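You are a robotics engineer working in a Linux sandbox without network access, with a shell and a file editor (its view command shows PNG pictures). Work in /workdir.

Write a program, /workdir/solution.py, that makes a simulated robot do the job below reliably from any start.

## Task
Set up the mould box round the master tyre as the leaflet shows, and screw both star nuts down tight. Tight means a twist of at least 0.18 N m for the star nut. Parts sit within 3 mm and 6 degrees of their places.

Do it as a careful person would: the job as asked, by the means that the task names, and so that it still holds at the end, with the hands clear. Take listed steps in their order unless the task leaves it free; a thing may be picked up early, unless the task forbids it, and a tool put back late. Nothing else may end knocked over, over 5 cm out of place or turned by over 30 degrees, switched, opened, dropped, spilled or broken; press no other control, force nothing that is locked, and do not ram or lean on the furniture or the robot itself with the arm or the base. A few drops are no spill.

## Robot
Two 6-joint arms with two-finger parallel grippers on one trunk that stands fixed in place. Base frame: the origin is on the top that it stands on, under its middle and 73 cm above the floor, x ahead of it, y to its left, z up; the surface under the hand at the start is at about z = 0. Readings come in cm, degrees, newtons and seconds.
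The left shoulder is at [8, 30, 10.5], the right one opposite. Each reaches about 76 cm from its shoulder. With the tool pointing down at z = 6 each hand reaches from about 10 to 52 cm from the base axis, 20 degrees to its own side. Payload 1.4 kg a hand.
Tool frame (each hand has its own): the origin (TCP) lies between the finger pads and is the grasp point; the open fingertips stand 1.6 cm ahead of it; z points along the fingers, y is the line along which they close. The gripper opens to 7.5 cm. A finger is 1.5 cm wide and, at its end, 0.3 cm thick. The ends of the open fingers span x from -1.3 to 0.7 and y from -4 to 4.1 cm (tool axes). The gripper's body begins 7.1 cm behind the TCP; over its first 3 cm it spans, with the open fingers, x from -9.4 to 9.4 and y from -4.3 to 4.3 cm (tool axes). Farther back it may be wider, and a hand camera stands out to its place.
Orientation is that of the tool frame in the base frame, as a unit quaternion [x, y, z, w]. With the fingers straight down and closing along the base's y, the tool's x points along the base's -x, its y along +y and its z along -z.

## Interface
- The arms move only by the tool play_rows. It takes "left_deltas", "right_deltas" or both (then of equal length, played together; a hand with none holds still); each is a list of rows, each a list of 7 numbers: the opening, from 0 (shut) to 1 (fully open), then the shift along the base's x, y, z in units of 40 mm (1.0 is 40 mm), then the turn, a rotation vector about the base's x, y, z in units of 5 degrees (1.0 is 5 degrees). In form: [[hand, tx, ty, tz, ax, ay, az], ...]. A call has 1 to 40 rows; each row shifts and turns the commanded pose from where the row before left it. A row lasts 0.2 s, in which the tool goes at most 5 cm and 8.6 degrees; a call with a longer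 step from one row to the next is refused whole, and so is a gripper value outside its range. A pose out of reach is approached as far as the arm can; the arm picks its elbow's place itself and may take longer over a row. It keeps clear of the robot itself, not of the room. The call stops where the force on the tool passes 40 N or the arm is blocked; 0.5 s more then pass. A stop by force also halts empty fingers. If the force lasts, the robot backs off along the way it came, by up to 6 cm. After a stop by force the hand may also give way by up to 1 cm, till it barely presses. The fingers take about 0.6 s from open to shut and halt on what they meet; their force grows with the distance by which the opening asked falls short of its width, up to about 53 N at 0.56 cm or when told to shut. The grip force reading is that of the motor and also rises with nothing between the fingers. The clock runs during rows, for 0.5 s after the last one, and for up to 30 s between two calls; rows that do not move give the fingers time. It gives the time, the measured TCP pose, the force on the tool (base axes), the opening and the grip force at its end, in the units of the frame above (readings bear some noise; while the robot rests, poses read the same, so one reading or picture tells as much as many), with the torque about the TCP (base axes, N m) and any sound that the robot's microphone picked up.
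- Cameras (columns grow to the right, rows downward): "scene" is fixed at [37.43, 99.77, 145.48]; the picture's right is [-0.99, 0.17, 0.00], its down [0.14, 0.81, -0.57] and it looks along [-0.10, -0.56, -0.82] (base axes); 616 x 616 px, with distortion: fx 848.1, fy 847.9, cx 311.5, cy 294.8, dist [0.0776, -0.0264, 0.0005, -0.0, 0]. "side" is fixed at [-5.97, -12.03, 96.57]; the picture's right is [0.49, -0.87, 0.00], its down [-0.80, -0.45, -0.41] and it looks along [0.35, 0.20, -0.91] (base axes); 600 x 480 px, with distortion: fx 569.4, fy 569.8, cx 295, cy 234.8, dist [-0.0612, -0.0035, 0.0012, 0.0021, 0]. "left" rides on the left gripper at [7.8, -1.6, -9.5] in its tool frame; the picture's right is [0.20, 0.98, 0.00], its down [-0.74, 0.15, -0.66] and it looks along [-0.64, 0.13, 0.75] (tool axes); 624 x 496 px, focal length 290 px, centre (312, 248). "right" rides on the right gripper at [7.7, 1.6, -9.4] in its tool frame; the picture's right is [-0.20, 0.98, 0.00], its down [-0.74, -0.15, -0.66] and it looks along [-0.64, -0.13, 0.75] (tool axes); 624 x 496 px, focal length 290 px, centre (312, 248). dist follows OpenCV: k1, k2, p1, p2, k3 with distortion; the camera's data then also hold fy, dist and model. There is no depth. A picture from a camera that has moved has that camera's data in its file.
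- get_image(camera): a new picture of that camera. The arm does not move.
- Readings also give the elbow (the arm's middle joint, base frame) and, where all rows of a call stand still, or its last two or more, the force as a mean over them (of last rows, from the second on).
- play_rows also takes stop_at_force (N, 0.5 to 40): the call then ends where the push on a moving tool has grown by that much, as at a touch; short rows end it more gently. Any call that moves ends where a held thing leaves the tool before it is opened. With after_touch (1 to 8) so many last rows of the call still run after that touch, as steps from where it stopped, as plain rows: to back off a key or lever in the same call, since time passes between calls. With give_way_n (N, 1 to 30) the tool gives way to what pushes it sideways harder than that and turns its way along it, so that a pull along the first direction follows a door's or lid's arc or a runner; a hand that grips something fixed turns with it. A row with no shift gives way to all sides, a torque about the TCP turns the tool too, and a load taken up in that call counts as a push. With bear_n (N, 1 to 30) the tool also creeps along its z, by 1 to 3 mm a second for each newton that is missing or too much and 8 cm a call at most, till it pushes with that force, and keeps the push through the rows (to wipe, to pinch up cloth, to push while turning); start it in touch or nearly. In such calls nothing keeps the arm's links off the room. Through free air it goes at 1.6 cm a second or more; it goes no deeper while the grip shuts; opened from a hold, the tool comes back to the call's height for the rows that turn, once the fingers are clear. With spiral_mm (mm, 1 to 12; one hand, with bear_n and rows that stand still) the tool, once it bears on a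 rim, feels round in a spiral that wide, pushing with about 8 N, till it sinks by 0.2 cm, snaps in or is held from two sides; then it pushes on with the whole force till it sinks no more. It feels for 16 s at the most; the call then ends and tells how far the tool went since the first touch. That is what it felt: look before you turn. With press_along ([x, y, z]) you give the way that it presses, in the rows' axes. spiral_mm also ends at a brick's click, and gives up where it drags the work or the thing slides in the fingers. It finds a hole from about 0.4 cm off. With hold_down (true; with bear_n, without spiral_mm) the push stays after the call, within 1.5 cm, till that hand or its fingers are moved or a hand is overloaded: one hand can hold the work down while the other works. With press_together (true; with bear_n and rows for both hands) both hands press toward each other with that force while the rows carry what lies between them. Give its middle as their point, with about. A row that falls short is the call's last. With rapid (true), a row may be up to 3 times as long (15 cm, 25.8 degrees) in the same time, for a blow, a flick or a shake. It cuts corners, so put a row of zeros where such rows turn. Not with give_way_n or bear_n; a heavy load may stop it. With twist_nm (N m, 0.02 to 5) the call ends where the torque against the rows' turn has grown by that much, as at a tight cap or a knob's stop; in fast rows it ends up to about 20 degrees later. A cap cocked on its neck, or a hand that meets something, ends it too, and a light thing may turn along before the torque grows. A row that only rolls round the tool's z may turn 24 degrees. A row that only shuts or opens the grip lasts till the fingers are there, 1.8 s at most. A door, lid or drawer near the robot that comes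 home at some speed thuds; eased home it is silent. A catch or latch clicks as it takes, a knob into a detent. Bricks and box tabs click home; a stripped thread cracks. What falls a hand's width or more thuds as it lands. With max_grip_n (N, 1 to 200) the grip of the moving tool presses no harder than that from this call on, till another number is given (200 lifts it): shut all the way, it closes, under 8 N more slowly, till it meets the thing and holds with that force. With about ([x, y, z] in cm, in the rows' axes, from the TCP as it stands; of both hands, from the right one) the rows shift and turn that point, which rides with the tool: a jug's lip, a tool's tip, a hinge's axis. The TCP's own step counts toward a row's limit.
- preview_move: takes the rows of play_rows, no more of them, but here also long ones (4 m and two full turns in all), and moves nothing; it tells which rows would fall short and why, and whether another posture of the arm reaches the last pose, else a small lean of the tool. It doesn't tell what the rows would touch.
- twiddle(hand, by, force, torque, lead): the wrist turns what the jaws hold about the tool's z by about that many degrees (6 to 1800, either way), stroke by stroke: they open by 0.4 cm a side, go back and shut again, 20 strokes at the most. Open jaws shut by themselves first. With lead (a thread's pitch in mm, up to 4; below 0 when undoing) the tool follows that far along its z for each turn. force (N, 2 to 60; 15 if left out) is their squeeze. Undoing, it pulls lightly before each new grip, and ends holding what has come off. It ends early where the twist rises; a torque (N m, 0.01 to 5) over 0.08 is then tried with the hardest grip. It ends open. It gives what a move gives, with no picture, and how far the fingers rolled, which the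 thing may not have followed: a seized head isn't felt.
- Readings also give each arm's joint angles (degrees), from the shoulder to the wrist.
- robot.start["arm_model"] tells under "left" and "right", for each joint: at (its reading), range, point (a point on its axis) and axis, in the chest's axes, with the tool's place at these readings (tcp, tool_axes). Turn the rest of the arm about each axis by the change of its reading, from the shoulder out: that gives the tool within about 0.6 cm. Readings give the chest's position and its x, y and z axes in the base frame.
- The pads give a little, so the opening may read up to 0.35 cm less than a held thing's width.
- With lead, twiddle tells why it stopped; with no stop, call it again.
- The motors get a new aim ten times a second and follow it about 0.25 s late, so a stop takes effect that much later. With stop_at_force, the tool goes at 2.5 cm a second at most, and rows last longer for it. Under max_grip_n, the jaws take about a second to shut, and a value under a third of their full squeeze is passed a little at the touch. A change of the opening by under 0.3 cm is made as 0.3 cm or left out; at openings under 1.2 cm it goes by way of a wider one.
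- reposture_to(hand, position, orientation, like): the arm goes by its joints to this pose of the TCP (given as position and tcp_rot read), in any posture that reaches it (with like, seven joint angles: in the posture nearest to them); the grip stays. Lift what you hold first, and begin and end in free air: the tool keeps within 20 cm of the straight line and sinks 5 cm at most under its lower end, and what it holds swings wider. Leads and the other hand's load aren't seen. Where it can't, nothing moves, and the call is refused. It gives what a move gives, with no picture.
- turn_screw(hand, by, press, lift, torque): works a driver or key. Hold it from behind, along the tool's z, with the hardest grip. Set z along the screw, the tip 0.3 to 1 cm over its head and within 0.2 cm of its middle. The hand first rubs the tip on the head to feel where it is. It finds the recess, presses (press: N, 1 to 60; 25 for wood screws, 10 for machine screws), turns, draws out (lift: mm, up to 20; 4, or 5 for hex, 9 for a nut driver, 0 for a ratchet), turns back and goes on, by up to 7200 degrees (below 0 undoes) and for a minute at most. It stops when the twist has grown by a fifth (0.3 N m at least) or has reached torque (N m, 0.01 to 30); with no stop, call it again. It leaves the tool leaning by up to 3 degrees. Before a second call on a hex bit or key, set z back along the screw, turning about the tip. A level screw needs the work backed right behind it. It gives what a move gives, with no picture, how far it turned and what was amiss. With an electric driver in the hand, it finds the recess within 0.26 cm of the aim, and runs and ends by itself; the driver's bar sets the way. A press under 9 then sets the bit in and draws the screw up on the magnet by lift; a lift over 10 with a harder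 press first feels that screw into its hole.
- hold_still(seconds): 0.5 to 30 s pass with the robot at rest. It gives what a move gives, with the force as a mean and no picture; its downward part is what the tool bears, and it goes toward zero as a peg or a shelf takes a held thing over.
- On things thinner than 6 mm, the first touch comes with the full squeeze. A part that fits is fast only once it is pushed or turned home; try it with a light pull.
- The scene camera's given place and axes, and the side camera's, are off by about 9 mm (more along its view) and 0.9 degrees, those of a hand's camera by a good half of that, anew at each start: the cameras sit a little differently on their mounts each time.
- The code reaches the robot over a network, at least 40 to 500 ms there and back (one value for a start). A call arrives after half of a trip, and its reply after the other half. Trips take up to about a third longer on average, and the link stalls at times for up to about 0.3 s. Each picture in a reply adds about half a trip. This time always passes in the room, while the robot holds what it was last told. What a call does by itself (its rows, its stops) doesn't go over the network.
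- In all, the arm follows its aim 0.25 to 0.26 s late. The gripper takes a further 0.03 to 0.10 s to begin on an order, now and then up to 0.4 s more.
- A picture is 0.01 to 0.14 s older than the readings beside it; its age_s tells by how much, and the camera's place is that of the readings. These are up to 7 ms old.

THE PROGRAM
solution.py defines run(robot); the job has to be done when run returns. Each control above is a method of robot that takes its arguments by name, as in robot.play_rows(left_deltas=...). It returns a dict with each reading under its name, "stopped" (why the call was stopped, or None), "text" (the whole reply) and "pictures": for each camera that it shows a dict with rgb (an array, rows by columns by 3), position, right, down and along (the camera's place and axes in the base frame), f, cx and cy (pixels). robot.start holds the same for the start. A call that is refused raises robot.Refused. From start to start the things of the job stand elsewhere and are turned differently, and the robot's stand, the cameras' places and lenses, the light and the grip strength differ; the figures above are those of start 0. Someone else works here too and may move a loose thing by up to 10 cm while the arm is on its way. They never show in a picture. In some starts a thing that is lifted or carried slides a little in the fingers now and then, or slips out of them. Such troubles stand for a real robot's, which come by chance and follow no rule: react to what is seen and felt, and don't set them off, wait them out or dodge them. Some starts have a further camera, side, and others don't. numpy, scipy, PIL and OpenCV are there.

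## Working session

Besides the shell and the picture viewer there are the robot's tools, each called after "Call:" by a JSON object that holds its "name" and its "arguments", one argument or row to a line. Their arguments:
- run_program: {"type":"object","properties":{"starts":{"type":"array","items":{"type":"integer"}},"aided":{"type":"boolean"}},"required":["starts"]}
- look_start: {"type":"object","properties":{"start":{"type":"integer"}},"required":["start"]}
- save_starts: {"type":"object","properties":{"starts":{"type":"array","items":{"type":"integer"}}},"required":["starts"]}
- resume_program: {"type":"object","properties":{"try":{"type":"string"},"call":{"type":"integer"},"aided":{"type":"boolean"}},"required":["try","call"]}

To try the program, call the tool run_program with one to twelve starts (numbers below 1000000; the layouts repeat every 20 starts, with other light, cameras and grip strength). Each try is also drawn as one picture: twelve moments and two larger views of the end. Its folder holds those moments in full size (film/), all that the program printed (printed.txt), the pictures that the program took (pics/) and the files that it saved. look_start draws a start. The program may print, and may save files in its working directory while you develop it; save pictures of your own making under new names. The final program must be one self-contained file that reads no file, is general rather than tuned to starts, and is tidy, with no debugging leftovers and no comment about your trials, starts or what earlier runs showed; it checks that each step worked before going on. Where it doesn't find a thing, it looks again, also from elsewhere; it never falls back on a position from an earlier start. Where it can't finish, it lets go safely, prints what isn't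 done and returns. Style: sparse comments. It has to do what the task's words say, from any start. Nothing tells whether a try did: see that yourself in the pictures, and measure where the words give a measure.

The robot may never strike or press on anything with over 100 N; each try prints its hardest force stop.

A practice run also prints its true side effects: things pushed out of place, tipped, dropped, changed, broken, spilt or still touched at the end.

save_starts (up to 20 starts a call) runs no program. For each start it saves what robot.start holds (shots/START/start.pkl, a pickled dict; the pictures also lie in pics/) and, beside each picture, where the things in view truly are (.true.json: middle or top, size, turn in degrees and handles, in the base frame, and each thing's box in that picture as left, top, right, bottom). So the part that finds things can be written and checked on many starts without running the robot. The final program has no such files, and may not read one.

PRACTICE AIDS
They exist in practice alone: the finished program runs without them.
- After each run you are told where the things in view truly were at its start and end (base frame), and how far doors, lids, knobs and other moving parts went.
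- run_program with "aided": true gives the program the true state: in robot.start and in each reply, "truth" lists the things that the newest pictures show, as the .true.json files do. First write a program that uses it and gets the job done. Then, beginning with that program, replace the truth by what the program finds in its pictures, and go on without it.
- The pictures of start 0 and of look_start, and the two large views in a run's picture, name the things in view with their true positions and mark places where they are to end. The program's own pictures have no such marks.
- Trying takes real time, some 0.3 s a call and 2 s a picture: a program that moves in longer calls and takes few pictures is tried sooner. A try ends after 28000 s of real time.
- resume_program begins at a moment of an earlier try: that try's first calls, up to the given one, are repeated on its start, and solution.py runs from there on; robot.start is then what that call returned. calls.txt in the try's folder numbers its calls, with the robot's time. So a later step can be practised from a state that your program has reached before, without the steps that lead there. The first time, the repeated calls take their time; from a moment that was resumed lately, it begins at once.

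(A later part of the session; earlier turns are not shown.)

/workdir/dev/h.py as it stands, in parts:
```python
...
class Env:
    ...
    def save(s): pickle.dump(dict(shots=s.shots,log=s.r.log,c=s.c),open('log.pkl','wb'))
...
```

```bash
cd /workdir; sed -n 975,1005p solution.py; sed -n 1585,1600p solution.py; awk '$2>470 && $2<680' runs/031_start1004/calls.txt | tr '\n' ';' | cut -c1-6000; echo; ls runs/031_start1004/pics/*.png | xargs -n1 basename | tr '\n' ' '
```

```text
        shot.mat = self.mat
        return shot.located

    # Motion

    def play(self, poses, **options):
        """Takes the aim of the tool's reading through the poses; tells why it was stopped, if it was."""
        rows, self.parked = [], False
        for pose in poses:
            spin = Rotation.from_matrix(pose[:3, :3] @ self.aim[:3, :3].T).as_rotvec(degrees=True)
            step = (pose - self.aim)[:3, 3]
            count = int(max(np.linalg.norm(step) / 4.5, np.linalg.norm(spin) / 8.3)) + 1
            rows += [np.r_[self.opening / FULL_OPENING, step / 4 / count, spin / 5 / count].tolist()] * count
            self.aim = pose
        for first in range(0, len(rows), 40):
            reply = self.robot.play_rows(**{self.name + '_deltas': rows[first:first + 40]}, **options)
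            self.note(reply)
            self.other.note(reply)
            if reply['stopped']:
                self.aim = self.reading
            if self.load and self.width < 0.5 * self.grip_width:
                part, self.load = self.load, None
                part.pose = self.tool @ part.in_hand
                part.lose()
                raise Trouble(f'the {part.kind.name} left the fingers')
            if reply['stopped']:
                return reply['stopped']
        return None

    def follow(self, poses):
        stopped = self.play(poses)
        """Makes the next move toward filling a seat."""
        spare = [part for part in self.parts if part.kind is seat.kind and all(part is not other.part for other in self.seats)]
        part = min(spare, key=lambda part: (part.in_hand is None, part.pose is None, len(part.failures)))
        holder = next((arm for arm in self.arms if arm.load is part), None)
        if holder and part.doubtful:
            return self.put_back(holder)
        if part.pose is None:
            self.find(part)
        move = Planner(self.arms, part, self.obstacles(part)).first_move(seat, lambda: self.stopovers(part))
        if move is None:
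            part.doubtful = True
            if not holder:
                part.lose()
            raise Trouble(f'no way to move the {part.kind.name}')
        return self.place(move) if holder else self.take(part, move)

352 470.5 s play_rows;353 472.2 s play_rows;354 476.9 s play_rows;355 480.0 s play_rows;356 480.0 s get_image;357 485.0 s play_rows;358 485.0 s get_image;359 490.7 s play_rows;360 490.7 s get_image;361 492.3 s play_rows;362 492.3 s get_image;363 493.4 s play_rows;364 494.3 s play_rows;365 495.0 s play_rows;366 495.9 s play_rows;367 496.6 s play_rows;368 497.4 s play_rows;369 499.0 s play_rows;370 500.9 s play_rows;371 501.0 s get_image;372 504.9 s play_rows;373 506.9 s play_rows;374 507.0 s get_image;375 511.9 s play_rows;376 515.4 s play_rows;377 515.4 s get_image;378 519.3 s play_rows;379 519.4 s get_image;380 522.7 s play_rows;381 522.8 s get_image;382 527.2 s play_rows;383 527.2 s get_image;384 528.7 s play_rows;385 528.8 s get_image;386 529.9 s play_rows;387 530.6 s play_rows;388 531.4 s play_rows;389 532.2 s play_rows;390 532.9 s play_rows;391 533.7 s play_rows;392 534.4 s play_rows;393 536.0 s play_rows;394 537.8 s play_rows;395 537.9 s get_image;396 543.3 s play_rows;397 543.3 s get_image;398 544.6 s play_rows;399 544.7 s get_image;400 545.8 s play_rows;401 546.5 s play_rows;402 547.4 s play_rows;403 548.2 s play_rows;404 549.2 s play_rows;405 549.9 s play_rows;406 550.8 s play_rows;407 551.5 s play_rows;408 551.6 s get_image;409 552.7 s play_rows;410 553.4 s play_rows;411 554.2 s play_rows;412 554.9 s play_rows;413 555.7 s play_rows;414 556.4 s play_rows;415 557.2 s play_rows;416 557.9 s play_rows;417 558.8 s play_rows;418 559.5 s play_rows;419 560.3 s play_rows;420 561.1 s play_rows;421 562.0 s play_rows;422 563.8 s play_rows;423 565.7 s play_rows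;424 565.8 s get_image;425 570.1 s play_rows;426 574.2 s play_rows;427 574.2 s get_image;428 578.9 s play_rows;429 583.2 s play_rows;430 583.3 s get_image;431 584.6 s play_rows;432 584.7 s get_image;433 585.7 s play_rows;434 586.6 s play_rows;435 587.4 s play_rows;436 588.2 s play_rows;437 588.9 s play_rows;438 589.7 s play_rows;439 590.4 s play_rows;440 592.1 s play_rows;441 593.9 s play_rows;442 593.9 s get_image;443 598.5 s play_rows;444 598.5 s get_image;445 599.7 s play_rows;446 600.4 s play_rows;447 600.5 s get_image;448 601.4 s play_rows;449 602.2 s play_rows;450 603.0 s play_rows;451 603.9 s play_rows;452 604.6 s play_rows;453 605.4 s play_rows;454 606.1 s play_rows;455 606.9 s play_rows;456 607.6 s play_rows;457 608.4 s play_rows;458 609.2 s play_rows;459 609.9 s play_rows;460 610.7 s play_rows;461 611.5 s play_rows;462 612.9 s play_rows;463 614.7 s play_rows;464 619.8 s play_rows;465 619.9 s get_image;466 621.2 s play_rows;467 621.3 s get_image;468 622.4 s play_rows;469 623.1 s play_rows;470 623.9 s play_rows;471 624.6 s play_rows;472 625.4 s play_rows;473 626.2 s play_rows;474 627.7 s play_rows;475 629.5 s play_rows;476 629.5 s get_image;477 635.0 s play_rows;478 635.0 s get_image;479 636.4 s play_rows;480 637.2 s play_rows;481 637.2 s get_image;482 638.2 s play_rows;483 639.0 s play_rows;484 639.8 s play_rows;485 640.5 s play_rows;486 641.3 s play_rows;487 642.0 s play_rows;488 642.8 s play_rows;489 643.5 s play_rows;490 644.3 s play_rows;491 645.0 s play_rows;492 645.8 s play_rows;493 646.5 s play_rows;494 647.3 s play_rows;495 648.1 s play_rows;496 648.8 s play_rows;497 649.8 s play_rows;498 651.5 s play_rows;499 653.0 s play_rows;500 653.0 s get_image;501 657.3 s play_rows;502 661.4 s play_rows;503 661.4 s get_image;504 667.1 s play_rows;505 667.2 s get_image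;506 668.1 s play_rows;507 668.9 s play_rows;508 669.6 s play_rows;509 670.4 s play_rows;510 671.1 s play_rows;511 671.1 s get_image;512 672.4 s play_rows;513 673.2 s play_rows;514 674.0 s play_rows;515 675.8 s play_rows;516 677.0 s play_rows;

000_left.png 000_right.png 000_scene.png 000_side.png 006_left.png 008_left.png 011_left.png 013_left.png 014_left.png 018_right.png 021_right.png 023_right.png 024_right.png 027_right.png 029_right.png 032_right.png 035_right.png 037_right.png 040_right.png 044_left.png 047_left.png 049_left.png 052_left.png 055_left.png 059_right.png 062_right.png 066_left.png 068_left.png 077_left.png 080_left.png 083_left.png 091_left.png 102_left.png 113_left.png 122_left.png 141_left.png 143_left.png 146_left.png 148_left.png 158_left.png 161_right.png 162_left.png 167_right.png 168_left.png 171_right.png 172_left.png 196_left.png 199_left.png 210_left.png 214_right.png 215_left.png 217_right.png 218_left.png 237_left.png 239_left.png 242_right.png 245_right.png 253_right.png 256_left.png 257_right.png 263_left.png 264_right.png 285_right.png 287_right.png 296_right.png 301_left.png 302_right.png 304_left.png 305_right.png 334_right.png 336_right.png 346_right.png 349_left.png 350_right.png 355_left.png 356_right.png 358_left.png 359_right.png 376_left.png 377_right.png 395_left.png 397_left.png 399_left.png 401_left.png 411_left.png 414_left.png 417_right.png 419_right.png 422_right.png 424_right.png 426_right.png 436_right.png 438_right.png 440_right.png 450_right.png 466_right.png 469_left.png 473_right.png 475_right.png 485_right.png 487_right.png 490_right.png 509_right.png 511_right.png 520_right.png 522_right.png 525_right.png 545_right.png 548_left.png 550_left.png 556_left.png 566_left.png 575_left.png 584_left.png 592_left.png 604_left.png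 606_left.png 609_right.png 614_right.png 623_right.png 631_right.png 640_right.png 650_right.png 658_right.png 666_right.png 673_right.png 682_right.png 690_right.png 701_right.png 711_right.png 765_right.png 820_right.png 823_left.png 825_left.png 831_left.png 839_left.png 849_left.png 856_left.png 864_left.png 873_left.png 893_left.png 957_left.png 959_left.png 962_right.png 969_right.png 987_right.png 990_left.png 
```

```bash
cd /workdir; python3 - <<'E'
import glob,os
from PIL import Image, ImageDraw
ps=[p for p in sorted(glob.glob('runs/031_start1004/pics/*.png')) if 395<=int(os.path.basename(p)[:3])<=475]
W,H=374,298
n=len(ps)
im=Image.new('RGB',(W*5,H*((n+4)//5)))
for i,p in enumerate(ps):
    t=Image.open(p).convert('RGB').resize((W,H))
    ImageDraw.Draw(t).text((4,4),os.path.basename(p),fill=(255,0,0))
    im.paste(t,((i%5)*W,(i//5)*H))
im.save('/tmp/drop.png')
E
```

```text
(no output)
```

View /tmp/drop.png

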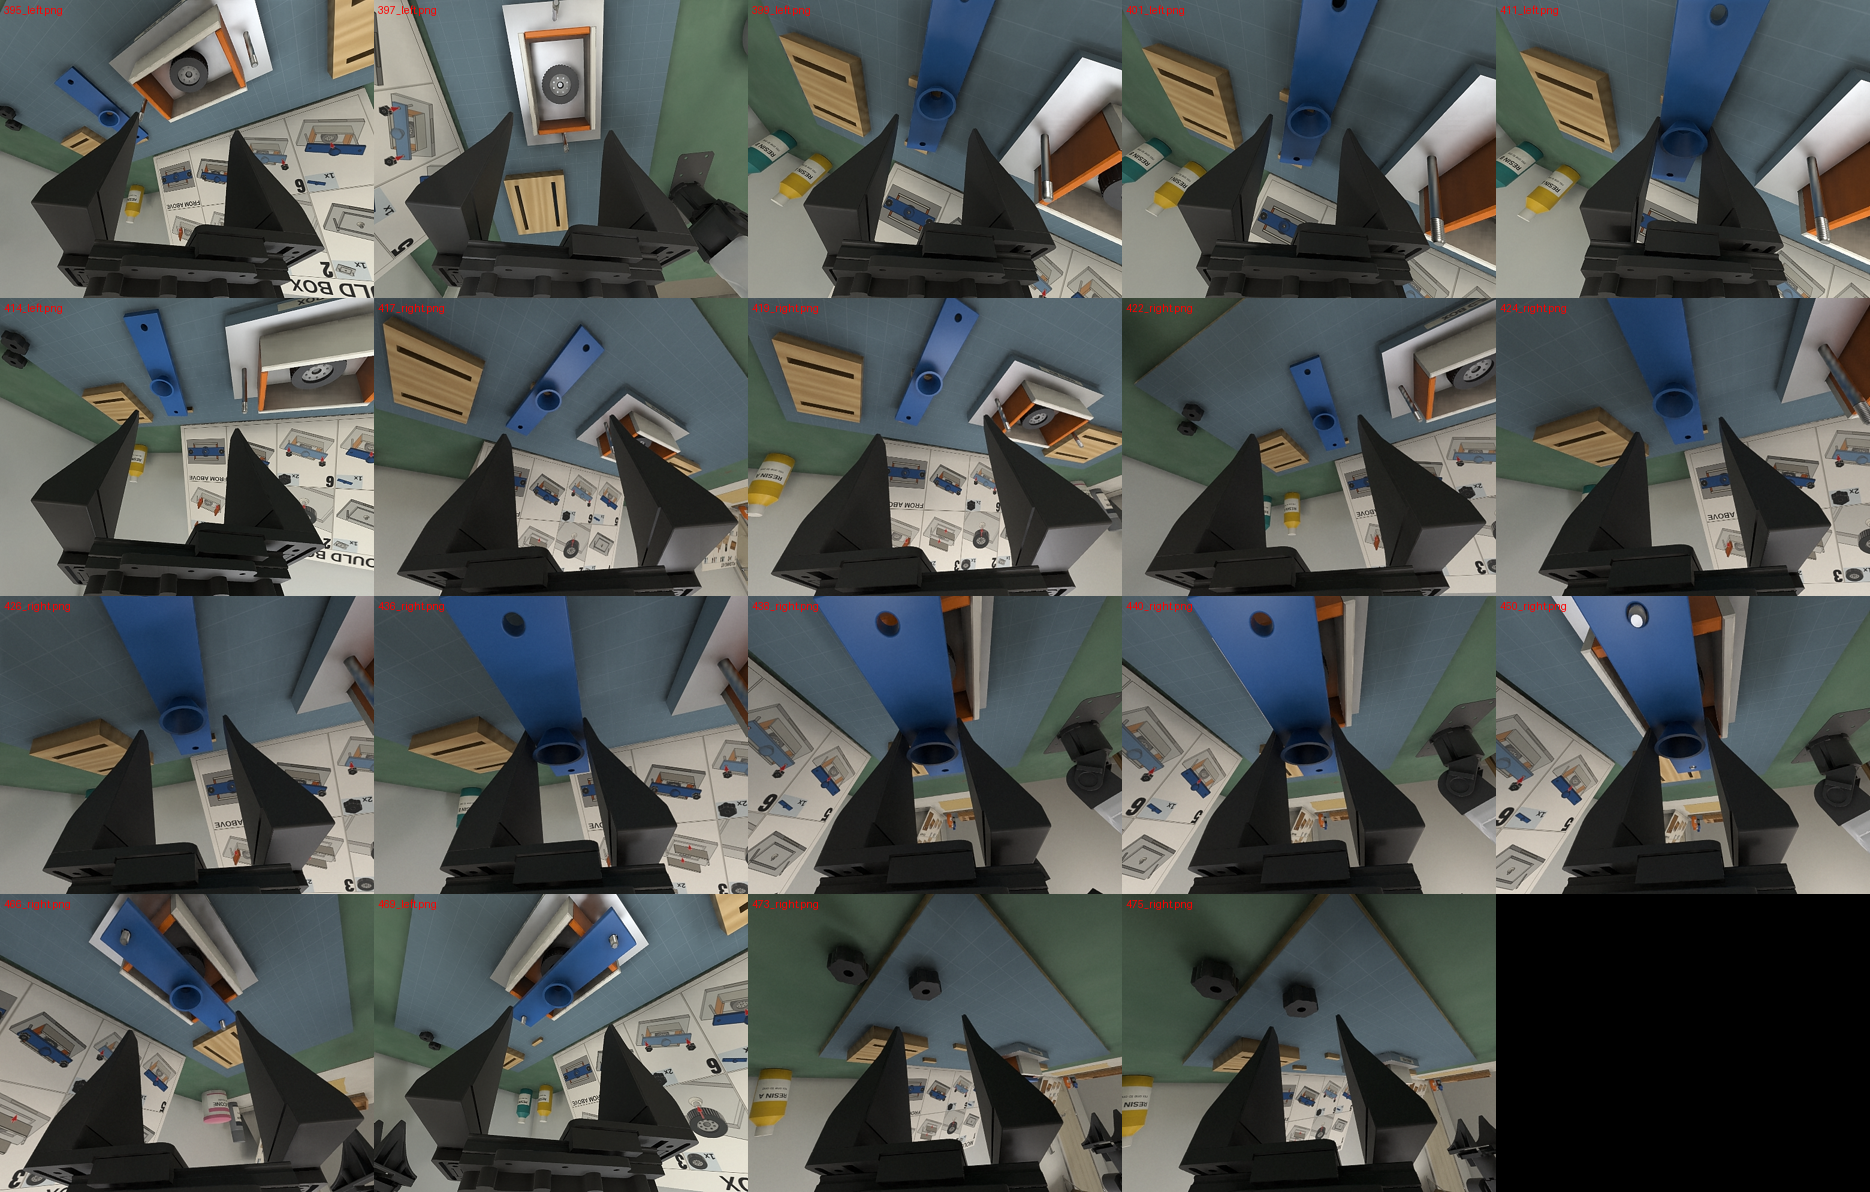

